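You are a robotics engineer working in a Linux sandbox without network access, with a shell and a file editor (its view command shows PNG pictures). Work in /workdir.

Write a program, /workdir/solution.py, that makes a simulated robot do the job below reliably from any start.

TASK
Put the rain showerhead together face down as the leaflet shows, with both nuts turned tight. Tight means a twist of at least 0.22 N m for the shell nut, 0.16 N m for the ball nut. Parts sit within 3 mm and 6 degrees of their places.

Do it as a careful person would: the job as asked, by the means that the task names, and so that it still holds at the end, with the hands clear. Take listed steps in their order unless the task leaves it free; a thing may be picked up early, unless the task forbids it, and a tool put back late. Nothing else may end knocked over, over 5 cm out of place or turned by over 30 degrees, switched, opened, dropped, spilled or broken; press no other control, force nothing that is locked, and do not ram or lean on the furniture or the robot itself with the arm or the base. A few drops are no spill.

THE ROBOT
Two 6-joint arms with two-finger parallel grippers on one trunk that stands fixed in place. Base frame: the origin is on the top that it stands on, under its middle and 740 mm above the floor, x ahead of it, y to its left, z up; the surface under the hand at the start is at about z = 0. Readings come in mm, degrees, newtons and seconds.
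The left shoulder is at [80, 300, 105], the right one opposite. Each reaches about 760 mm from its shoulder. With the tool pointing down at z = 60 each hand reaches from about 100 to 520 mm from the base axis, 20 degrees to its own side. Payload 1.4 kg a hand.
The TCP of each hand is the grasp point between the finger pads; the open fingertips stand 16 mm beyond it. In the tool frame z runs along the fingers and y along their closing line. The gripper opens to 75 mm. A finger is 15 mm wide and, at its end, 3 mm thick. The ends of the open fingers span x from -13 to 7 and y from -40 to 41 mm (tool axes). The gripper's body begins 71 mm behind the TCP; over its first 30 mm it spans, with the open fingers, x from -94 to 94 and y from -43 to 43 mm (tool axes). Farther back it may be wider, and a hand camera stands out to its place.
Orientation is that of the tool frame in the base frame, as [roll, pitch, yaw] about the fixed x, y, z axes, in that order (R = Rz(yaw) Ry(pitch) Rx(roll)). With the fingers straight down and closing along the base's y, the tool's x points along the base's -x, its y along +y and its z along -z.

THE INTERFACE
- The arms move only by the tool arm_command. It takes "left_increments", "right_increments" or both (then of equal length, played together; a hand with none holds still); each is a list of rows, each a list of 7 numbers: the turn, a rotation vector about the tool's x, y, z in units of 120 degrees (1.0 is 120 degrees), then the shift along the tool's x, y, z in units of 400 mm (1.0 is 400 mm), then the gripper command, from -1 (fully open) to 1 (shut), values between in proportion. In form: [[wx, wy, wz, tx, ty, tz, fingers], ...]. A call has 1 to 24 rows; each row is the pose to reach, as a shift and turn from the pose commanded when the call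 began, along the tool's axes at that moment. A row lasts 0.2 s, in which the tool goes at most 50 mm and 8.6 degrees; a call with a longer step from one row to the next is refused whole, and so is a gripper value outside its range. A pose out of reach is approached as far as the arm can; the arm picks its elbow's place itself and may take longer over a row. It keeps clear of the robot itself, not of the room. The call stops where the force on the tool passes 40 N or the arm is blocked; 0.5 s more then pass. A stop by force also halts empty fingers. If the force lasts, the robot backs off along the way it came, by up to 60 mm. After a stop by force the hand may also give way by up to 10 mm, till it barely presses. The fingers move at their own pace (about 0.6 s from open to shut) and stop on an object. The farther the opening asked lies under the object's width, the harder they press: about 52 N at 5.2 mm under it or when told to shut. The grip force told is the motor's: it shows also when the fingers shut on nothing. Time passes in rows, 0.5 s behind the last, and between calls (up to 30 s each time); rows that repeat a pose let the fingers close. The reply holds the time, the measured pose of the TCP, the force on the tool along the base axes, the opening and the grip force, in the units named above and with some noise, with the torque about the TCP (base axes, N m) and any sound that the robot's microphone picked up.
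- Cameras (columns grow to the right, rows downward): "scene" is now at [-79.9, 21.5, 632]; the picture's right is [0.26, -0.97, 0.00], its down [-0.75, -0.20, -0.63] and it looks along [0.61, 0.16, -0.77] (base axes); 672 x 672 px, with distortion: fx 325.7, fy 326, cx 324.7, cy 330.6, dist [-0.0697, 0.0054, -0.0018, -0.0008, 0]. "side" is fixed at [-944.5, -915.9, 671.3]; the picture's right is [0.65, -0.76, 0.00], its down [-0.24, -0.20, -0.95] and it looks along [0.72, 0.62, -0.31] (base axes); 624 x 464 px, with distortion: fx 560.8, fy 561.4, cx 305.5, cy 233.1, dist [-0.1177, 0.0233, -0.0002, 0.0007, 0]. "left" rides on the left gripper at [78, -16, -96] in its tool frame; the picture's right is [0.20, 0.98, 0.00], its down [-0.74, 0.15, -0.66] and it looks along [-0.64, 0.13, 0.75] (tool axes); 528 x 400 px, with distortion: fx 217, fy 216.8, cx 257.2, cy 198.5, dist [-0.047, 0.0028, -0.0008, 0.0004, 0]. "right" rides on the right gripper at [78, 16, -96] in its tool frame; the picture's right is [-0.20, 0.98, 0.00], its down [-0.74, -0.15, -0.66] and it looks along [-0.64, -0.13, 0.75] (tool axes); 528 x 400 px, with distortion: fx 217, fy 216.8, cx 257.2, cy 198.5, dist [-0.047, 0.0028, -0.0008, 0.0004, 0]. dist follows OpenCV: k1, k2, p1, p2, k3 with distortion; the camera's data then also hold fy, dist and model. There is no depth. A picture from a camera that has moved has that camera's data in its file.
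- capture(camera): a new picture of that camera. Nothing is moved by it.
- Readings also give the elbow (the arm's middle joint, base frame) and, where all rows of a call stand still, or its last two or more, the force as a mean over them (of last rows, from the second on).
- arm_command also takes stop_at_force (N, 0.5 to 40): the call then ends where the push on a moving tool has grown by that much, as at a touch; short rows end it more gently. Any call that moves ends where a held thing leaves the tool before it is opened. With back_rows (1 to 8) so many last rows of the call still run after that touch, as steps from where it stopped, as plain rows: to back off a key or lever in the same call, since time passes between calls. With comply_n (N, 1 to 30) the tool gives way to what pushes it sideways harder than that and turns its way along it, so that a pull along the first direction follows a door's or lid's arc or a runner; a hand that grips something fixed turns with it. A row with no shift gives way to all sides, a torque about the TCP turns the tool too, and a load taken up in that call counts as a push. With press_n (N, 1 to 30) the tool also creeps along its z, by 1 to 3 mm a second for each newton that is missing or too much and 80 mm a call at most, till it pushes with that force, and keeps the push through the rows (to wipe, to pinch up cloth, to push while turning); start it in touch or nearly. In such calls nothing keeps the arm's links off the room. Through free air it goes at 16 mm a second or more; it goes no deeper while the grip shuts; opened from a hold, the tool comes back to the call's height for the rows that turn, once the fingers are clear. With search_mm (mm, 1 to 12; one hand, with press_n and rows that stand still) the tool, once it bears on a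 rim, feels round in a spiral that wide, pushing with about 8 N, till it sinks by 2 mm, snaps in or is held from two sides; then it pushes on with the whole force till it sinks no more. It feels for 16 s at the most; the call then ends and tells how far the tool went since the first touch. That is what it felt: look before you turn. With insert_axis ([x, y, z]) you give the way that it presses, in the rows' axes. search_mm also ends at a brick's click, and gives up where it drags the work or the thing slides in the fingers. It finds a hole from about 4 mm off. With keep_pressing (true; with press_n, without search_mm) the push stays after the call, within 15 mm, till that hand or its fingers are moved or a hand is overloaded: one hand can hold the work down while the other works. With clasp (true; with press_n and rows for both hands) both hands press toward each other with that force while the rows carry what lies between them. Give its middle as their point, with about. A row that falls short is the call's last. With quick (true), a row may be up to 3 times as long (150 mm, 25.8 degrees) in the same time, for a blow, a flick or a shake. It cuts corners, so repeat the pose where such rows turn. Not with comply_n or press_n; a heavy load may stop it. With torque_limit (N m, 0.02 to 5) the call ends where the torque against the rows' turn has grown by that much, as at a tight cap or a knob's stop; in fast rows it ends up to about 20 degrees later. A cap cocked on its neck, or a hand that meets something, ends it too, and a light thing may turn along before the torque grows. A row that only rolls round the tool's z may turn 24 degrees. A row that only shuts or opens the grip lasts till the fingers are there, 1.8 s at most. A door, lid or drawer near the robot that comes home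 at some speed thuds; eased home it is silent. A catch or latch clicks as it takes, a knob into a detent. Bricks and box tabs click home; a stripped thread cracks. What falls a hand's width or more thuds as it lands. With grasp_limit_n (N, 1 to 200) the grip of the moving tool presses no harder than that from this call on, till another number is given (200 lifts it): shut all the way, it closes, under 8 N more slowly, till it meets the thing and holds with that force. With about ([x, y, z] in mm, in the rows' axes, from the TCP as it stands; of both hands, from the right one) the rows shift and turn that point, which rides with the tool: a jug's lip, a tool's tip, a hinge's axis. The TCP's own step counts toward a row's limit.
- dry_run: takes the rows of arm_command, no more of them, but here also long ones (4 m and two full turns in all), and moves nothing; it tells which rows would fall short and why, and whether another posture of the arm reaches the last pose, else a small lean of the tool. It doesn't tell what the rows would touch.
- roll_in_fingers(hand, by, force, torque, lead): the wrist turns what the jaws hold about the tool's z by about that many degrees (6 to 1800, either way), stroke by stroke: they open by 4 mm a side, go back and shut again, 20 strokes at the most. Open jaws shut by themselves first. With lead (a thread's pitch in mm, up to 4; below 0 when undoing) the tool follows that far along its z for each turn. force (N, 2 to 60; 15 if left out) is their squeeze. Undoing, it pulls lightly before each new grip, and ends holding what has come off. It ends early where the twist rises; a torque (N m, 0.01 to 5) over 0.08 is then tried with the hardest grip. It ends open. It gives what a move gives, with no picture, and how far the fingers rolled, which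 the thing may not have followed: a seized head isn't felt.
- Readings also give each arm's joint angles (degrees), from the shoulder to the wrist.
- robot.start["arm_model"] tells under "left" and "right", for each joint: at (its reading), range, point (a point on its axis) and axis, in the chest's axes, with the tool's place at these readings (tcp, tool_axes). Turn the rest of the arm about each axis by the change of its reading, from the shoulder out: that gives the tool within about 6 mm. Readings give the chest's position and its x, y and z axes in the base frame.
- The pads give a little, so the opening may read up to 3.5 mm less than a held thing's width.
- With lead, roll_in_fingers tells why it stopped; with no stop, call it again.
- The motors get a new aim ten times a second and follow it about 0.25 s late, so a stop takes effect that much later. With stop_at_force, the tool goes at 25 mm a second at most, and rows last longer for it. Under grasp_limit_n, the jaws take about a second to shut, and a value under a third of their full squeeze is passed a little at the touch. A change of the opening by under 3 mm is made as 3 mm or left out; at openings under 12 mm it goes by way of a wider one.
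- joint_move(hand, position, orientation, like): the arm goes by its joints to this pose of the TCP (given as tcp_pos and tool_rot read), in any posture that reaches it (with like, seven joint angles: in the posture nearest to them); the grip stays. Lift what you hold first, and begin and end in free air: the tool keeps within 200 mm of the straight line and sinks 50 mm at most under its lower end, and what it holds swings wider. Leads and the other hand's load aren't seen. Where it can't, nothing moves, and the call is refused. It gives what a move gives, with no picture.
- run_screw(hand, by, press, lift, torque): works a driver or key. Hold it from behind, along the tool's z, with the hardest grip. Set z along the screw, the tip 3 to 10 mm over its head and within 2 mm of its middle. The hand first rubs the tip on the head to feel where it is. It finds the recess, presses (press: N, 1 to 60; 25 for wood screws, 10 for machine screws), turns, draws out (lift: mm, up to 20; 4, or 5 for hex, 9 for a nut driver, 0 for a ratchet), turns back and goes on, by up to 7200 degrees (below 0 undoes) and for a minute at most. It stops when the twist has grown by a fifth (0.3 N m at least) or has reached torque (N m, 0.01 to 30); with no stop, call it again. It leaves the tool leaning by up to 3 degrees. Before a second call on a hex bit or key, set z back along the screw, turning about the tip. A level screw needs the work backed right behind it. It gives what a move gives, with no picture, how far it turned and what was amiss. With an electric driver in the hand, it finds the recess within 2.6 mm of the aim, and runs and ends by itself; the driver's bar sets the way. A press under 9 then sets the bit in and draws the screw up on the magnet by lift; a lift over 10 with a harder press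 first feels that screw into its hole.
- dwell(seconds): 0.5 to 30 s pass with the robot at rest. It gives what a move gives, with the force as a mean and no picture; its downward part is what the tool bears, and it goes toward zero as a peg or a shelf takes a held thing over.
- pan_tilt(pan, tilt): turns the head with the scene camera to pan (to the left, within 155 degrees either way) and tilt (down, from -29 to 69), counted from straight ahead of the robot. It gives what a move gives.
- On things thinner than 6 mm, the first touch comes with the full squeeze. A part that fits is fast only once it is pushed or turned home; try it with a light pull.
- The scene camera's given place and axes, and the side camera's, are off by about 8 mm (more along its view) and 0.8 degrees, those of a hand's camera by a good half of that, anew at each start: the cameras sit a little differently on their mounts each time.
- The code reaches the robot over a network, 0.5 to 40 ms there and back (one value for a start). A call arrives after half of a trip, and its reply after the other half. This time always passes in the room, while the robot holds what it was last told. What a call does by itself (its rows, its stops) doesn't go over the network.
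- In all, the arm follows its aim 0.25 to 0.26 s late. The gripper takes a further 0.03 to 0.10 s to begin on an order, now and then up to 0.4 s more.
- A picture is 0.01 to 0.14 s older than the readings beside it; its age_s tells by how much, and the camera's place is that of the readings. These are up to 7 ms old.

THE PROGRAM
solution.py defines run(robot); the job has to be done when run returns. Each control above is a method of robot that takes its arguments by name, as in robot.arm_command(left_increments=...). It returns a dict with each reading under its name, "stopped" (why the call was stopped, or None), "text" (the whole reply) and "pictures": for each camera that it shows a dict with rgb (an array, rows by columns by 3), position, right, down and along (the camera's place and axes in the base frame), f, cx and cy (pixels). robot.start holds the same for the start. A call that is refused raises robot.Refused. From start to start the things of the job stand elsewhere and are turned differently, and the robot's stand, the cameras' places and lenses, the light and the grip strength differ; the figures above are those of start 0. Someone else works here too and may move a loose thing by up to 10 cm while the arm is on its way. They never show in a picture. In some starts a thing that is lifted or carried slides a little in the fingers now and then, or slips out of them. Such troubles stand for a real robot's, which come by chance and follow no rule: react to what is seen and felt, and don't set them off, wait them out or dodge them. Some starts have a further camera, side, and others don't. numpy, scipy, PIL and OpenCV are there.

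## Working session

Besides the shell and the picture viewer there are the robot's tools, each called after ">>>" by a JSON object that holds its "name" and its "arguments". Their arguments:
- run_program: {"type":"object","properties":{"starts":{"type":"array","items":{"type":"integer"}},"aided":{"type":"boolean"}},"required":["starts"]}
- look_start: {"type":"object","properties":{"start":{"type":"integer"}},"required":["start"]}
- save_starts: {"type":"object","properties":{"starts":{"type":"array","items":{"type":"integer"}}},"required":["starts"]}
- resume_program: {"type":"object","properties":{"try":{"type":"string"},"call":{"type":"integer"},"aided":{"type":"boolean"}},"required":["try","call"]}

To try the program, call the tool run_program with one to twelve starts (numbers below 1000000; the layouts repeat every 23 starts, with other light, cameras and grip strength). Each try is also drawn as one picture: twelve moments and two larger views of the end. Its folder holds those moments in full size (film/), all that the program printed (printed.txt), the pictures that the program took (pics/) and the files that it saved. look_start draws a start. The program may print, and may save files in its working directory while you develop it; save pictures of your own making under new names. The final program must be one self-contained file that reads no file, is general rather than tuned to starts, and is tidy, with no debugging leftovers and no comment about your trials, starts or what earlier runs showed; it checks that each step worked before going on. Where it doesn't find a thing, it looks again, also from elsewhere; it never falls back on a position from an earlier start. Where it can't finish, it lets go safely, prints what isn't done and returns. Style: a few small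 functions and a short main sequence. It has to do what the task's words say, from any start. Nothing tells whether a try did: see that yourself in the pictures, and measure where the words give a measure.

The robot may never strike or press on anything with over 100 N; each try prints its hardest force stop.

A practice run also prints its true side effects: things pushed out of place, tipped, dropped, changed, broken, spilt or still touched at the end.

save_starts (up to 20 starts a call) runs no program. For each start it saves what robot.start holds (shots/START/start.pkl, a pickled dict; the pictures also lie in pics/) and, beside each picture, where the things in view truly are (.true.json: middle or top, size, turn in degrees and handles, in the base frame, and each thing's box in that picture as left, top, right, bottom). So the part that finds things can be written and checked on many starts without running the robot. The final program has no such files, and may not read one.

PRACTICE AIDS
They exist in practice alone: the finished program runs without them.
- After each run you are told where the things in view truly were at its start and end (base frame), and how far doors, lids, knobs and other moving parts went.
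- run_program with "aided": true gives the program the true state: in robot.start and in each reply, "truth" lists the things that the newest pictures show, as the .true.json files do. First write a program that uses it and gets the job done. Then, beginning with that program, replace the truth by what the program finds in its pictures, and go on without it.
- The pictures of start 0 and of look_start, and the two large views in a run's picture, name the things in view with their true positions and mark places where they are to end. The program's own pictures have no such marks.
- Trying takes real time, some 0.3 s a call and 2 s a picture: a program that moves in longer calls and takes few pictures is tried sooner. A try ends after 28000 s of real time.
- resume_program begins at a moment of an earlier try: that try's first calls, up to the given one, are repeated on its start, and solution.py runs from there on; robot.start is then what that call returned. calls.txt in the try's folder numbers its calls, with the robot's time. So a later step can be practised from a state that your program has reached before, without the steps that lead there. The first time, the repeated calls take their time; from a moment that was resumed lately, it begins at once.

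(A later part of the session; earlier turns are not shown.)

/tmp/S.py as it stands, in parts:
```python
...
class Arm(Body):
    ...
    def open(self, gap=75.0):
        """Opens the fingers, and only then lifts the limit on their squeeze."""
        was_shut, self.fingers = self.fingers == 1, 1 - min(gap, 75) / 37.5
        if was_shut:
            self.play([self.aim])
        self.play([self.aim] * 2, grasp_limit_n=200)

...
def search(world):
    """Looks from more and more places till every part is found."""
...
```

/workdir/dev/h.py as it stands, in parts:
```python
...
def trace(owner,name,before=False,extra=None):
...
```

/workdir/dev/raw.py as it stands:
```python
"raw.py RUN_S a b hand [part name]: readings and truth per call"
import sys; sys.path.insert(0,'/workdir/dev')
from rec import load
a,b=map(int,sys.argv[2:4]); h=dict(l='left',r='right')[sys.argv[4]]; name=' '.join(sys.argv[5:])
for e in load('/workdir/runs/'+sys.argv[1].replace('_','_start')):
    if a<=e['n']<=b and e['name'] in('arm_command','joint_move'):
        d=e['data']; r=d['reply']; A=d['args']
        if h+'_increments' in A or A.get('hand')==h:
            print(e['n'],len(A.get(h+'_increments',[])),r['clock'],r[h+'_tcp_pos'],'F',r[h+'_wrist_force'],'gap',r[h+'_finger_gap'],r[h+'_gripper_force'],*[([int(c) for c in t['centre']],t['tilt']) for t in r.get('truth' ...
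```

>>> {"name": "run_program", "arguments": {"starts": [64,71,74,80,84,1002,79,76], "aided": true}}

```text
start 64: the program ran to its end; ended at 690 s after 613 calls; force stops 0; side effects: none; picture: runs/055_start64/film.png
truly, at the start (base frame, mm): face plate middle [297.0, 252.0, 38.0], turned 179.0 degrees; nozzle pad middle [429.0, -8.0, 10.0], turned -165.0 degrees; nozzle pad middle [247.0, 20.0, 10.0], turned 160.0 degrees; nozzle pad middle [536.0, -122.0, 10.0], turned 158.0 degrees; nozzle pad middle [420.0, -115.0, 10.0], turned 47.0 degrees; nozzle pad middle [461.0, 116.0, 10.0], turned -28.0 degrees; nozzle pad middle [346.0, 7.0, 10.0], turned 79.0 degrees; jet ring middle [386.0, 439.0, 4.0], turned -130.0 degrees; spreader disc middle [117.0, 486.0, 7.0], turned -136.0 degrees; stem seal middle [442.0, 325.0, 4.0], turned -74.0 degrees; back shell middle [440.0, 711.0, 17.0], turned -2.0 degrees; flow limiter middle [539.0, 317.0, 6.0], turned -93.0 degrees; ball seat middle [75.0, 160.0, 5.0], turned -150.0 degrees; ball joint middle [277.0, 461.0, 20.0], turned 157.0 degrees; inlet strainer middle [119.0, 616.0, 8.0], turned -132.0 degrees; shell nut middle [386.0, 565.0, 5.0], turned -9.0 degrees
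truly, at the end (base frame, mm): face plate middle [226.0, -1.0, 38.0], turned 129.0 degrees; nozzle pad middle [429.0, -8.0, 10.0], turned -165.0 degrees; nozzle pad middle [364.0, -291.0, 10.0], turned 102.0 degrees; nozzle pad middle [536.0, -122.0, 10.0], turned 158.0 degrees; nozzle pad middle [420.0, -115.0, 10.0], turned 47.0 degrees; nozzle pad middle [461.0, 116.0, 10.0], turned -28.0 degrees; nozzle pad middle [308.0, -178.0, 10.0], turned 59.0 degrees; jet ring middle [304.0, 167.0, 4.0], turned 163.0 degrees; spreader disc middle [117.0, 486.0, 7.0], turned -136.0 degrees; stem seal middle [442.0, 325.0, 4.0], turned -74.0 degrees; back shell middle [440.0, 711.0, 17.0], turned -2.0 degrees; flow limiter middle [539.0, 317.0, 6.0], turned -93.0 degrees; ball seat middle [75.0, 160.0, 5.0], turned -150.0 degrees; ball joint middle [277.0, 461.0, 20.0], turned 157.0 degrees; inlet strainer middle [119.0, 616.0, 8.0], turned -132.0 degrees; shell nut middle [386.0, 565.0, 5.0], turned -9.0 degrees

start 71: the program ran to its end; ended at 705 s after 648 calls; force stops 0; side effects: none; picture: runs/055_start71/film.png
truly, at the start (base frame, mm): face plate middle [421.0, -174.0, 38.0], turned -58.0 degrees; nozzle pad middle [394.0, -339.0, 10.0], turned -171.0 degrees; nozzle pad middle [218.0, -267.0, 10.0], turned -56.0 degrees; nozzle pad middle [348.0, -641.0, 10.0], turned 177.0 degrees; nozzle pad middle [448.0, -426.0, 10.0], turned -6.0 degrees; nozzle pad middle [643.0, -585.0, 10.0], turned 163.0 degrees; nozzle pad middle [479.0, -548.0, 10.0], turned -82.0 degrees; jet ring middle [282.0, -498.0, 4.0], turned -83.0 degrees; spreader disc middle [186.0, 81.0, 7.0], turned -148.0 degrees; stem seal middle [580.0, -326.0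, 4.0], turned -156.0 degrees; back shell middle [408.0, 136.0, 17.0], turned 178.0 degrees; flow limiter middle [215.0, -405.0, 6.0], turned 3.0 degrees; ball seat middle [550.0, -451.0, 5.0], turned 145.0 degrees; ball joint middle [185.0, -144.0, 20.0], turned 115.0 degrees; inlet strainer middle [439.0, -1.0, 8.0], turned 158.0 degrees; shell nut middle [511.0, 11.0, 5.0], turned 8.0 degrees
truly, at the end (base frame, mm): face plate middle [227.0, -4.0, 38.0], turned -16.0 degrees; nozzle pad middle [394.0, -339.0, 10.0], turned -171.0 degrees; nozzle pad middle [218.0, -267.0, 10.0], turned -56.0 degrees; nozzle pad middle [348.0, -641.0, 10.0], turned 177.0 degrees; nozzle pad middle [448.0, -426.0, 10.0], turned -6.0 degrees; nozzle pad middle [643.0, -585.0, 10.0], turned 163.0 degrees; nozzle pad middle [479.0, -548.0, 10.0], turned -82.0 degrees; jet ring middle [228.0, -4.0, 7.0], turned -89.0 degrees; spreader disc middle [259.0, 278.0, 7.0], turned -73.0 degrees; stem seal middle [580.0, -326.0, 4.0], turned -156.0 degrees; back shell middle [408.0, 136.0, 17.0], turned 178.0 degrees; flow limiter middle [215.0, -405.0, 6.0], turned 3.0 degrees; ball seat middle [550.0, -451.0, 5.0], turned 145.0 degrees; ball joint middle [185.0, -144.0, 20.0], turned 115.0 degrees; inlet strainer middle [439.0, -1.0, 8.0], turned 158.0 degrees; shell nut middle [511.0, 11.0, 5.0], turned 8.0 degrees

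start 74: the program ran to its end; ended at 828 s after 756 calls; force stops 0; side effects: none; picture: runs/055_start74/film.png
truly, at the start (base frame, mm): face plate middle [339.0, 66.0, 38.0], turned 174.0 degrees; nozzle pad middle [489.0, 117.0, 10.0], turned -169.0 degrees; nozzle pad middle [308.0, -93.0, 10.0], turned 104.0 degrees; nozzle pad middle [516.0, -262.0, 10.0], turned 154.0 degrees; nozzle pad middle [489.0, 312.0, 10.0], turned 132.0 degrees; nozzle pad middle [448.0, -151.0, 10.0], turned -139.0 degrees; nozzle pad middle [328.0, -189.0, 10.0], turned 113.0 degrees; jet ring middle [144.0, 25.0, 4.0], turned -153.0 degrees; spreader disc middle [326.0, 288.0, 7.0], turned 5.0 degrees; stem seal middle [461.0, -52.0, 4.0], turned 166.0 degrees; back shell middle [262.0, 530.0, 17.0], turned -84.0 degrees; flow limiter middle [210.0, -152.0, 6.0], turned -37.0 degrees; ball seat middle [117.0, -128.0, 5.0], turned -9.0 degrees; ball joint middle [454.0, 199.0, 20.0], turned 158.0 degrees; inlet strainer middle [249.0, 657.0, 8.0], turned 82.0 degrees; shell nut middle [209.0, 228.0, 5.0], turned -73.0 degrees
truly, at the end (base frame, mm): face plate middle [230.0, -3.0, 38.0], turned 157.0 degrees; nozzle pad middle [489.0, 117.0, 10.0], turned -169.0 degrees; nozzle pad middle [259.0, -292.0, 10.0], turned 67.0 degrees; nozzle pad middle [516.0, -262.0, 10.0], turned 154.0 degrees; nozzle pad middle [489.0, 312.0, 10.0], turned 132.0 degrees; nozzle pad middle [448.0, -151.0, 10.0], turned -139.0 degrees; nozzle pad middle [328.0, -189.0, 10.0], turned 113.0 degrees; jet ring middle [230.0, -3.0, 7.0], turned -103.0 degrees; spreader disc middle [326.0, 288.0, 7.0], turned 5.0 degrees; stem seal middle [461.0, -52.0, 4.0],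 turned 166.0 degrees; back shell middle [262.0, 530.0, 17.0], turned -84.0 degrees; flow limiter middle [210.0, -152.0, 6.0], turned -37.0 degrees; ball seat middle [117.0, -128.0, 5.0], turned -9.0 degrees; ball joint middle [454.0, 199.0, 20.0], turned 158.0 degrees; inlet strainer middle [249.0, 657.0, 8.0], turned 82.0 degrees; shell nut middle [209.0, 228.0, 5.0], turned -73.0 degrees

start 80: the program ran to its end; ended at 634 s after 559 calls; force stops 0; side effects: none; picture: runs/055_start80/film.png
truly, at the start (base frame, mm): face plate middle [327.0, -167.0, 38.0], turned 9.0 degrees; nozzle pad middle [516.0, -254.0, 10.0], turned -161.0 degrees; nozzle pad middle [226.0, -382.0, 10.0], turned -5.0 degrees; nozzle pad middle [538.0, -583.0, 10.0], turned -90.0 degrees; nozzle pad middle [459.0, -387.0, 10.0], turned -168.0 degrees; nozzle pad middle [379.0, -310.0, 10.0], turned 89.0 degrees; nozzle pad middle [302.0, -578.0, 10.0], turned -83.0 degrees; jet ring middle [322.0, -476.0, 4.0], turned 6.0 degrees; spreader disc middle [140.0, -115.0, 7.0], turned -87.0 degrees; stem seal middle [437.0, -504.0, 4.0], turned -3.0 degrees; back shell middle [472.0, 200.0, 17.0], turned -68.0 degrees; flow limiter middle [544.0, -165.0, 6.0], turned -157.0 degrees; ball seat middle [529.0, -333.0, 5.0], turned -50.0 degrees; ball joint middle [463.0, -87.0, 20.0], turned 4.0 degrees; inlet strainer middle [191.0, 296.0, 8.0], turned 55.0 degrees; shell nut middle [361.0, 21.0, 5.0], turned 168.0 degrees
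truly, at the end (base frame, mm): face plate middle [228.0, -2.0, 38.0], turned 47.0 degrees; nozzle pad middle [516.0, -254.0, 10.0], turned -161.0 degrees; nozzle pad middle [226.0, -382.0, 10.0], turned -5.0 degrees; nozzle pad middle [538.0, -583.0, 10.0], turned -90.0 degrees; nozzle pad middle [459.0, -387.0, 10.0], turned -168.0 degrees; nozzle pad middle [379.0, -310.0, 10.0], turned 89.0 degrees; nozzle pad middle [302.0, -578.0, 10.0], turned -83.0 degrees; jet ring middle [300.0, -168.0, 4.0], turned -84.0 degrees; spreader disc middle [288.0, 202.0, 7.0], turned -30.0 degrees; stem seal middle [437.0, -504.0, 4.0], turned -3.0 degrees; back shell middle [472.0, 200.0, 17.0], turned -68.0 degrees; flow limiter middle [544.0, -165.0, 6.0], turned -157.0 degrees; ball seat middle [529.0, -333.0, 5.0], turned -50.0 degrees; ball joint middle [463.0, -87.0, 20.0], turned 4.0 degrees; inlet strainer middle [191.0, 296.0, 8.0], turned 55.0 degrees; shell nut middle [361.0, 21.0, 5.0], turned 168.0 degrees

start 84: the program ran to its end; ended at 596 s after 538 calls; force stops 0; side effects: none; picture: runs/055_start84/film.png
truly, at the start (base frame, mm): face plate middle [327.0, 81.0, 38.0], turned -2.0 degrees; nozzle pad middle [433.0, 256.0, 10.0], turned -163.0 degrees; nozzle pad middle [312.0, -149.0, 10.0], turned 77.0 degrees; nozzle pad middle [274.0, -61.0, 10.0], turned -16.0 degrees; nozzle pad middle [88.0, 95.0, 10.0], turned 70.0 degrees; nozzle pad middle [127.0, -186.0, 10.0], turned -97.0 degrees; nozzle pad middle [464.0, -261.0, 10.0], turned 22.0 degrees; jet ring middle [543.0, 179.0, 4.0], turned 107.0 degrees; spreader disc middle [252.0, 379.0, 7.0], turned -49.0 degrees; stem seal middle [566.0, -182.0, 4.0], turned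 99.0 degrees; back shell middle [528.0, 552.0, 17.0], turned 41.0 degrees; flow limiter middle [470.0, 33.0, 6.0], turned -48.0 degrees; ball seat middle [488.0, -60.0, 5.0], turned -54.0 degrees; ball joint middle [609.0, 273.0, 20.0], turned 122.0 degrees; inlet strainer middle [393.0, 378.0, 8.0], turned 55.0 degrees; shell nut middle [591.0, 353.0, 5.0], turned 39.0 degrees
truly, at the end (base frame, mm): face plate middle [232.0, -9.0, 38.0], turned -23.0 degrees; nozzle pad middle [371.0, 214.0, 10.0], turned -170.0 degrees; nozzle pad middle [312.0, -149.0, 10.0], turned 77.0 degrees; nozzle pad middle [334.0, -281.0, 10.0], turned -59.0 degrees; nozzle pad middle [88.0, 95.0, 10.0], turned 70.0 degrees; nozzle pad middle [127.0, -186.0, 10.0], turned -97.0 degrees; nozzle pad middle [464.0, -261.0, 10.0], turned 22.0 degrees; jet ring middle [303.0, 167.0, 4.0], turned -157.0 degrees; spreader disc middle [252.0, 379.0, 7.0], turned -49.0 degrees; stem seal middle [566.0, -182.0, 4.0], turned 99.0 degrees; back shell middle [528.0, 552.0, 17.0], turned 41.0 degrees; flow limiter middle [470.0, 33.0, 6.0], turned -48.0 degrees; ball seat middle [488.0, -60.0, 5.0], turned -54.0 degrees; ball joint middle [609.0, 273.0, 20.0], turned 122.0 degrees; inlet strainer middle [393.0, 378.0, 8.0], turned 55.0 degrees; shell nut middle [591.0, 353.0, 5.0], turned 39.0 degrees

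start 1002: the program ran to its end; ended at 587 s after 498 calls; force stops 0; side effects: none; picture: runs/055_start1002/film.png
truly, at the start (base frame, mm): face plate middle [418.0, 245.0, 38.0], turned -14.0 degrees; nozzle pad middle [269.0, 127.0, 10.0], turned 145.0 degrees; nozzle pad middle [332.0, -129.0, 10.0], turned 88.0 degrees; nozzle pad middle [211.0, -151.0, 10.0], turned -127.0 degrees; nozzle pad middle [562.0, 162.0, 10.0], turned 153.0 degrees; nozzle pad middle [393.0, -59.0, 10.0], turned -95.0 degrees; nozzle pad middle [522.0, -162.0, 10.0], turned 8.0 degrees; jet ring middle [492.0, -71.0, 4.0], turned 59.0 degrees; spreader disc middle [204.0, 500.0, 7.0], turned 125.0 degrees; stem seal middle [201.0, 232.0, 4.0], turned 120.0 degrees; back shell middle [553.0, 727.0, 17.0], turned 141.0 degrees; flow limiter middle [373.0, -234.0, 6.0], turned -136.0 degrees; ball seat middle [120.0, 149.0, 5.0], turned -25.0 degrees; ball joint middle [408.0, 361.0, 20.0], turned 119.0 degrees; inlet strainer middle [548.0, 304.0, 8.0], turned -42.0 degrees; shell nut middle [227.0, 347.0, 5.0], turned 40.0 degrees
truly, at the end (base frame, mm): face plate middle [229.0, 4.0, 38.0], turned -68.0 degrees; nozzle pad middle [269.0, 127.0, 10.0], turned 145.0 degrees; nozzle pad middle [332.0, -129.0, 10.0], turned 88.0 degrees; nozzle pad middle [211.0, -151.0, 10.0], turned -127.0 degrees; nozzle pad middle [562.0, 162.0, 10.0], turned 153.0 degrees; nozzle pad middle [393.0, -59.0, 10.0], turned -95.0 degrees; nozzle pad middle [522.0, -162.0, 10.0], turned 8.0 degrees; jet ring middle [305.0, -291.0, 4.0], turned -144.0 degrees; spreader disc middle [204.0, 500.0, 7.0], turned 125.0 degrees; stem seal middle [201.0, 232.0, 4.0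], turned 120.0 degrees; back shell middle [553.0, 727.0, 17.0], turned 141.0 degrees; flow limiter middle [373.0, -234.0, 6.0], turned -136.0 degrees; ball seat middle [120.0, 149.0, 5.0], turned -25.0 degrees; ball joint middle [408.0, 361.0, 20.0], turned 119.0 degrees; inlet strainer middle [548.0, 304.0, 8.0], turned -42.0 degrees; shell nut middle [227.0, 347.0, 5.0], turned 40.0 degrees

start 79: the program ran to its end; ended at 756 s after 680 calls; force stops 0; side effects: none; picture: runs/055_start79/film.png
truly, at the start (base frame, mm): face plate middle [270.0, 83.0, 38.0], turned -101.0 degrees; nozzle pad middle [469.0, -135.0, 10.0], turned -162.0 degrees; nozzle pad middle [210.0, -76.0, 10.0], turned -56.0 degrees; nozzle pad middle [376.0, -112.0, 10.0], turned 17.0 degrees; nozzle pad middle [441.0, -311.0, 10.0], turned 65.0 degrees; nozzle pad middle [585.0, -163.0, 10.0], turned -4.0 degrees; nozzle pad middle [491.0, -227.0, 10.0], turned 80.0 degrees; jet ring middle [275.0, -257.0, 4.0], turned 105.0 degrees; spreader disc middle [228.0, 372.0, 7.0], turned 129.0 degrees; stem seal middle [559.0, 181.0, 4.0], turned 60.0 degrees; back shell middle [640.0, 456.0, 17.0], turned 91.0 degrees; flow limiter middle [576.0, -306.0, 6.0], turned -93.0 degrees; ball seat middle [567.0, 59.0, 5.0], turned -47.0 degrees; ball joint middle [464.0, 18.0, 20.0], turned 110.0 degrees; inlet strainer middle [391.0, 97.0, 8.0], turned 125.0 degrees; shell nut middle [473.0, 158.0, 5.0], turned 24.0 degrees
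truly, at the end (base frame, mm): face plate middle [229.0, 2.0, 38.0], turned -114.0 degrees; nozzle pad middle [469.0, -135.0, 10.0], turned -162.0 degrees; nozzle pad middle [331.0, 237.0, 10.0], turned 0.0 degrees; nozzle pad middle [376.0, -112.0, 10.0], turned 17.0 degrees; nozzle pad middle [441.0, -311.0, 10.0], turned 65.0 degrees; nozzle pad middle [585.0, -163.0, 10.0], turned -4.0 degrees; nozzle pad middle [491.0, -227.0, 10.0], turned 80.0 degrees; jet ring middle [324.0, -219.0, 4.0], turned 119.0 degrees; spreader disc middle [228.0, 372.0, 7.0], turned 129.0 degrees; stem seal middle [559.0, 181.0, 4.0], turned 60.0 degrees; back shell middle [640.0, 456.0, 17.0], turned 91.0 degrees; flow limiter middle [576.0, -306.0, 6.0], turned -93.0 degrees; ball seat middle [567.0, 59.0, 5.0], turned -47.0 degrees; ball joint middle [464.0, 18.0, 20.0], turned 110.0 degrees; inlet strainer middle [391.0, 97.0, 8.0], turned 125.0 degrees; shell nut middle [473.0, 158.0, 5.0], turned 24.0 degrees

start 76: the program ran to its end; ended at 635 s after 575 calls; force stops 0; side effects: none; picture: runs/055_start76/film.png
truly, at the start (base frame, mm): face plate middle [306.0, 202.0, 38.0], turned 13.0 degrees; nozzle pad middle [267.0, -21.0, 10.0], turned 60.0 degrees; nozzle pad middle [333.0, -146.0, 10.0], turned -110.0 degrees; nozzle pad middle [93.0, -87.0, 10.0], turned -161.0 degrees; nozzle pad middle [452.0, -18.0, 10.0], turned -140.0 degrees; nozzle pad middle [200.0, 39.0, 10.0], turned -39.0 degrees; nozzle pad middle [254.0, -113.0, 10.0], turned -53.0 degrees; jet ring middle [399.0, 60.0, 4.0], turned -100.0 degrees; spreader disc middle [348.0, 483.0, 7.0], turned 145.0 degrees; stem seal middle [581.0, 211.0, 4.0], turned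 -73.0 degrees; back shell middle [707.0, 427.0, 17.0], turned -143.0 degrees; flow limiter middle [159.0, -49.0, 6.0], turned -67.0 degrees; ball seat middle [106.0, -199.0, 5.0], turned 144.0 degrees; ball joint middle [464.0, 188.0, 20.0], turned -51.0 degrees; inlet strainer middle [526.0, 413.0, 8.0], turned -148.0 degrees; shell nut middle [490.0, 281.0, 5.0], turned 83.0 degrees
truly, at the end (base frame, mm): face plate middle [233.0, -2.0, 38.0], turned -24.0 degrees; nozzle pad middle [338.0, -272.0, 10.0], turned 13.0 degrees; nozzle pad middle [333.0, -146.0, 10.0], turned -110.0 degrees; nozzle pad middle [93.0, -87.0, 10.0], turned -161.0 degrees; nozzle pad middle [452.0, -18.0, 10.0], turned -140.0 degrees; nozzle pad middle [249.0, 364.0, 10.0], turned 20.0 degrees; nozzle pad middle [218.0, -174.0, 10.0], turned -78.0 degrees; jet ring middle [301.0, 174.0, 4.0], turned 6.0 degrees; spreader disc middle [348.0, 483.0, 7.0], turned 145.0 degrees; stem seal middle [581.0, 211.0, 4.0], turned -73.0 degrees; back shell middle [707.0, 427.0, 17.0], turned -143.0 degrees; flow limiter middle [343.0, 347.0, 6.0], turned 16.0 degrees; ball seat middle [106.0, -199.0, 5.0], turned 144.0 degrees; ball joint middle [464.0, 188.0, 20.0], turned -51.0 degrees; inlet strainer middle [526.0, 413.0, 8.0], turned -148.0 degrees; shell nut middle [490.0, 281.0, 5.0], turned 83.0 degrees
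```

```bash
cd /workdir/dev && cat > jetr.py <<'E'
import sys,re,glob,collections
R=collections.defaultdict(list)
for f in sorted(glob.glob(f'/workdir/runs/{sys.argv[1]}_*/trace.txt')):
    cur=None
    for l in open(f):
        if ' MODE ' in l: cur=[f.split('start')[1].split('/')[0]+':'+l[:4].strip()]; R[l.split('MODE')[1].strip()].append(cur); on=0
        elif cur is None: continue
        elif ' shut ' in l: cur.append('g'+l.split()[-2][:4])
        elif '>insert' in l: on=1
        elif on and (' dip ' in l or ' press ' in l):
            m=re.search(r'true \[.* (\d+)\] y\S+ t(\d+)',l); cur.append(('D' if ' dip ' in l else 'p')+f'{m.group(1)}/{m.group(2)}' if m else '?')
        elif 'RESULT' in l: m=re.search(r'true \[.* (\d+)\] y\S+ t(\d+)',l); cur.append(f'=z{m.group(1)}/{m.group(2)}'); cur=None
        elif 'TROUBLE' in l: cur.append('!'+('left' if 'left the tool' in l else l.split('}')[1].strip()[-22:])+'@'+str(on)); cur=None
for k,v in R.items():
    print('==',k,len(v),'clean',sum(len(c)<=4+any(x[0]=='p' for x in c) and c[-1][0]=='=' for c in v)); print(' | '.join(' '.join(c) for c in v))
E
python jetr.py 055
```

```text
== {'leans': (35, 25)} 24 clean 15
1002:75 g42.9 D70/2 =z23/1 | 1002:220 g45.5 D73/2 =z23/4 | 1002:343 g44.2 D79/2 p71/4 =z22/5 | 64:152 !ng is not where it was@0 | 64:304 g42.5 D79/1 p79/2 D71/4 =z22/1 | 64:507 g41.3 D69/2 =z22/1 | 71:197 g44.5 D73/3 =z21/1 | 71:311 g44.5 D78/7 D78/9 p74/2 =z23/2 | 71:635 !ng is not where it was@0 | 74:121 g41.6 D72/2 =z23/1 | 74:261 g42.0 D72/3 =z23/2 | 74:429 g54.0 ! close on the jet ring@0 | 76:187 g43.7 D79/1 p79/1 D72/2 =z22/1 | 76:348 g44.7 D79/0 p78/2 D74/1 =z22/4 | 76:473 g44.2 D79/1 p79/2 D76/1 =z22/6 | 79:264 g44.2 D78/3 p74/4 =z22/0 | 79:451 g44.6 D74/1 =z22/1 | 79:634 g44.6 D72/2 =z21/1 | 80:152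 g44.2 D71/3 =z21/2 | 80:288 g44.7 D71/2 =z21/1 | 80:451 g43.7 D79/3 p79/3 D79/3 p74/11 =z61/3 | 84:160 g45.4 D73/3 =z24/8 | 84:316 g42.6 D70/2 =z21/0 | 84:437 g44.8 D70/1 =z21/1
== {'force': 3} 24 clean 21
1002:124 g42.9 D71/1 =z20/2 | 1002:263 g42.4 D72/1 =z22/0 | 1002:392 g46.5 D73/1 =z23/6 | 64:179 g43.9 D73/2 =z20/3 | 64:363 g43.3 D79/1 D72/2 =z21/1 | 64:550 g46.0 D72/1 =z21/2 | 71:125 g44.4 D73/7 =z23/8 | 71:239 g46.4 D71/0 =z21/6 | 71:369 g45.1 D72/1 =z23/3 | 74:168 g46.0 D73/1 =z19/0 | 74:313 g46.0 D73/1 =z22/7 | 74:459 g46.8 !left@0 | 76:248 g44.7 D72/1 =z22/2 | 76:401 g46.5 D74/2 =z22/7 | 76:528 g46.5 D73/4 =z20/6 | 79:94 g45.2 D72/0 =z22/6 | 79:308 g44.6 D71/1 =z21/1 | 79:499 g45.9 D71/1 =z21/1 | 80:193 g44.5 D71/3 =z21/4 | 80:335 g44.2 D77/2 D72/1 =z22/2 | 80:511 g46.5 D71/3 =z22/7 | 84:216 g46.4 D73/7 =z24/6 | 84:361 g46.3 D72/0 =z21/8 | 84:484 g44.3 D71/8 =z22/3
== {'gap': 46.4} 24 clean 8
1002:167 g45.0 D73/1 =z22/0 | 1002:313 !left@0 | 1002:438 g46.3 D72/4 =z20/2 | 64:118 !left@0 | 64:222 g44.8 D71/5 =z20/2 | 64:425 g44.8 D73/1 =z20/1 | 71:167 !left@0 | 71:283 !left@0 | 71:422 g45.1 D73/0 !left@1 | 74:207 g44.8 D72/2 =z22/0 | 74:353 g45.4 D75/2 !left@1 | 74:614 !ng is not where it was@0 | 76:160 !ng is not where it was@0 | 76:292 g44.7 D72/1 =z23/1 | 76:443 !left@0 | 79:148 g46.5 D74/16 D72/13 !left@1 | 79:359 g44.9 D72/1 =z21/0 | 79:546 g46.5 D73/1 =z21/1 | 80:121 !left@0 | 80:258 !left@0 | 80:392 !left@0 | 84:88 g45.1 D72/9 D69/1 =z20/1 | 84:257 !left@0 | 84:406 !left@0
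== {'gap': 45.6} 24 clean 7
1002:206 !left@0 | 1002:327 !left@0 | 1002:485 !left@0 | 64:135 !left@0 | 64:264 g44.5 D74/0 =z21/1 | 64:466 g45.8 D74/1 =z21/4 | 71:180 !left@0 | 71:296 !left@0 | 71:474 g47.2 !left@0 | 74:248 !left@0 | 74:400 g53.4 ! close on the jet ring@0 | 74:754 !t ring is out of reach@0 | 76:170 !left@0 | 76:335 !left@0 | 76:457 !left@0 | 79:216 g46.5 D67/0 =z18/2 | 79:408 g44.2 D77/2 p72/3 =z21/0 | 79:592 g44.6 D72/1 =z20/0 | 80:136 !left@0 | 80:272 !left@0 | 80:405 g46.0 D71/4 =z21/0 | 84:146 !left@0 | 84:271 g46.1 D72/1 =z24/1 | 84:422 !left@0
```

```bash
cd /workdir/dev && ./T 055_74 459 475 170 | head -16; python raw.py 055_74 465 475 l jet ring | cut -c1-140 | head; ./T 055_64 135 162 170 | grep -v "travel" | head -24;  ./T 055_71 422 452 170 | grep -v "travel" | tail -12; ./T 055_74 372 390 170 | grep -v "travel" | head -14
```

```text
 459 537 travel R [249.3 -316.6 140. ] [2] [0.3 -0.8 -0.4]
 459 537 MODE {'force': 3}
 460 537 choose_grasp jet_ring (15,25,0,35,-10) . = (11.69,44.87,15,R) [1]
 460 537 >take_hold jet_ring (11.69,44.87,15,R)
 465 542 travel R [229.1 -6. 55.1] [5] [-3.2 0.9 -0.8]
 467 543 look R faplat:0.77/2
 467 543 look R jering:0.74/1
 469 545 look R jering:0.70/1
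 470 546 dip R [229.1 -6.2 22.5] [1.2 0. 16. ] = 2.62 [1] [2.7 0.4 -0.5] [-2.2 -1.9 3. ] 
 471 548 dip R [229.1 -6.2 22.5] [1.2 0. 16. ] = 2.62 [1] [2.7 0.4 -0.7] [-2.1 -4.7 3.3] 
 472 549 dip R [229.1 -6.2 22.5] [1.2 0. 16. ] = 2.63 [1] [2.7 0.3 -0.6] [-1.5 -2.8 4.2] 
 473 551 dip R [229.1 -6.2 22.5] [1.2 0. 16. ] = 2.45 [1] [2.5 0.5 -0.7] [-4. -5.5 5.5] 
 474 554 shut R 3 [1] 46.80 7.30
 474 554 take_hold = R [14]

 135 168 >search .
 135 168 MODE {'gap': 45.6}
 136 168 choose_grasp jet_ring (15,25,0,35,-10) . = (13.77,-6.50,15,L) [1]
 136 168 >take_hold jet_ring (13.77,-6.50,15,L)
 140 172 look L stseal:0.95/0 shnut:0.94/0
 140 172 look L jering:0.82/0
 142 174 look L jering:0.80/0
 145 178 dip L [382.4 442.5 19.4] [1.2 0. 16. ] = 0.67 [1] [0.7 0. -0.5] [-2.1 -0.7 1.7] 
 146 179 TEXT stopped in row 2 (left hand): the held thing left the tool; the commanded pose is now the measured one
 147 180 !take_hold Trouble('the left arm stopped: stopped in row 2 (left hand): the held thing left the tool; the commanded pose is now the measured one')
 147 180 TROUBLE {'gap': 45.6} the left arm stopped: stopped in row 2 (left hand): the held thing left the tool; the commanded pose is now the measured one
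 147 180 >recover . jet_ring
 152 187 >search .
 152 187 MODE {'leans': (35, 25)}
 153 187 choose_grasp jet_ring (35,25) . = (12.38,8.60,35,L) [1]
 153 187 >take_hold jet_ring (12.38,8.60,35,L)
 157 191 look L bajoin:0.95/1 shnut:0.92/1 stseal:0.92/1 fllimi:0.89/1
 157 191 look L #jering:0.12/0
 157 191 look L #jering:0.13/1
 157 191 FORGET jet ring: est [385.1 442. 4.1] tilt 0.3 true [332 488 4] y-130 t0
 157 191 CHECKPOINT 157 dump
 157 191 !take_hold Trouble('the jet ring is not where it was')
 157 191 TROUBLE {'leans': (35, 25)} the jet ring is not where it was
 157 191 >recover . jet_ring
 437 497 watch L 76 [2] [133.1 290.6 158. ]
 438 497 look R faplat:0.88/0
 438 497 load 0.90/2/123 [0.1 0.4 -0.4 0.2 -0.2 -0.1]
 439 497 look L faplat:0.69/1 jering:0.80/2
 439 497 >insert R jet_ring 300
 443 501 look R faplat:0.84/0
 443 501 load 0.86/2/123 [0. 0.2 -0.1 0.1 -0. 0.1]
 444 501 look L faplat:0.70/0 jering:0.87/2
 451 509 dip R [226.7 -5.7 96.8] [2.2 0.2 20.9] 9 = -7.61 [1] [-7.7 0.2 -0.2] [-2.2 -0.7 1.2] jet ring: est [227.7 -3.6 72.5] tilt 1.8 true [227 -5 73] y-97 t0
 452 509 look R faplat:0.79/0
 452 509 load 0.90/2/107 [0.2 0.2 0.4 2.1 -0.9 0.3]

 372 435 look R faplat:0.82/0
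 372 435 load 0.93/2/122 [0.2 -0. -0.2 0. -0.3 -0.2]
 373 435 look L faplat:0.63/0 jering:0.75/1
 377 440 dip R [229.1 -7.3 95.8] [2.9 0.1 20.1] 9 = -6.26 [1] [-6.3 0. -0.1] [-0.3 -1.9 1.1] jet ring: est [230.4 -5.9 73.5] tilt 1.4 true [228 -4 75] y-106 t2
 378 440 look R faplat:0.85/1
 378 440 load 0.92/4/107 [0.2 -0.1 0.8 -1.1 -2.6 0.1]
 379 440 look L faplat:0.64/0 jering:0.75/0
 380 441 TEXT stopped in row 2 (right hand): the held thing left the tool; the commanded pose is now the measured one
 381 442 TROUBLE {'gap': 46.4} the right arm stopped: stopped in row 2 (right hand): the held thing left the tool; the commanded pose is now the measured one
 381 442 >recover . jet_ring
```

```bash
cd /workdir; wc -l src/*.py; ls dev
```

```text
  147 src/a_geometry.py
  216 src/b_shapes.py
  131 src/c_vision.py
  215 src/d_world.py
  339 src/e_arm.py
  243 src/f_survey.py
  348 src/g_handling.py
  433 src/h_assembly.py
 2072 total
T
__pycache__
backdrops.pkl
base.py
bd.py
bd2.py
bias.py
bias2.py
build.py
cal1.py
cal2.py
cal3.py
cal4.py
cal_0.pkl
cal_1.pkl
cal_10.pkl
cal_22.pkl
cal_3.pkl
cal_5.pkl
cal_8.pkl
ck.txt
collect.py
crops.py
d1.py
d2.py
d3.py
dips.py
dn.py
dots.py
drops.py
ed.py
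ex2.py
ex3.py
exd.py
exv.py
fake.py
fine.py
fip.py
fip2.py
fip3.py
fr2.py
fr3.py
frp.py
full.py
geo.py
grips.pkl
h.py
jetr.py
jets.py
jetx.py
jneg.py
jr.py
kin.py
last.sh
lays.py
lead.py
lie.py
lie2.py
lie3.py
lie4.py
lim.py
lk.py
miss.py
mix.py
mot.py
mounts.py
moved.py
mv.py
neg.py
obs.py
ov.py
plan.py
plan2.py
plot.py
probe.pkl
probe2.pkl
probe2.py
pulse.npy
r71.py
raw.py
rec.py
refeed.py
replay.py
see.py
selfc.py
slips.py
slips2.py
sm.py
spin.py
sq.py
sq2.py
strikes.py
sv.py
tex.py
tilt.py
tops.py
tops2.py
v1.py
ws.py
x1.py
x2.py
x3.py
x4.py
x5.py
```

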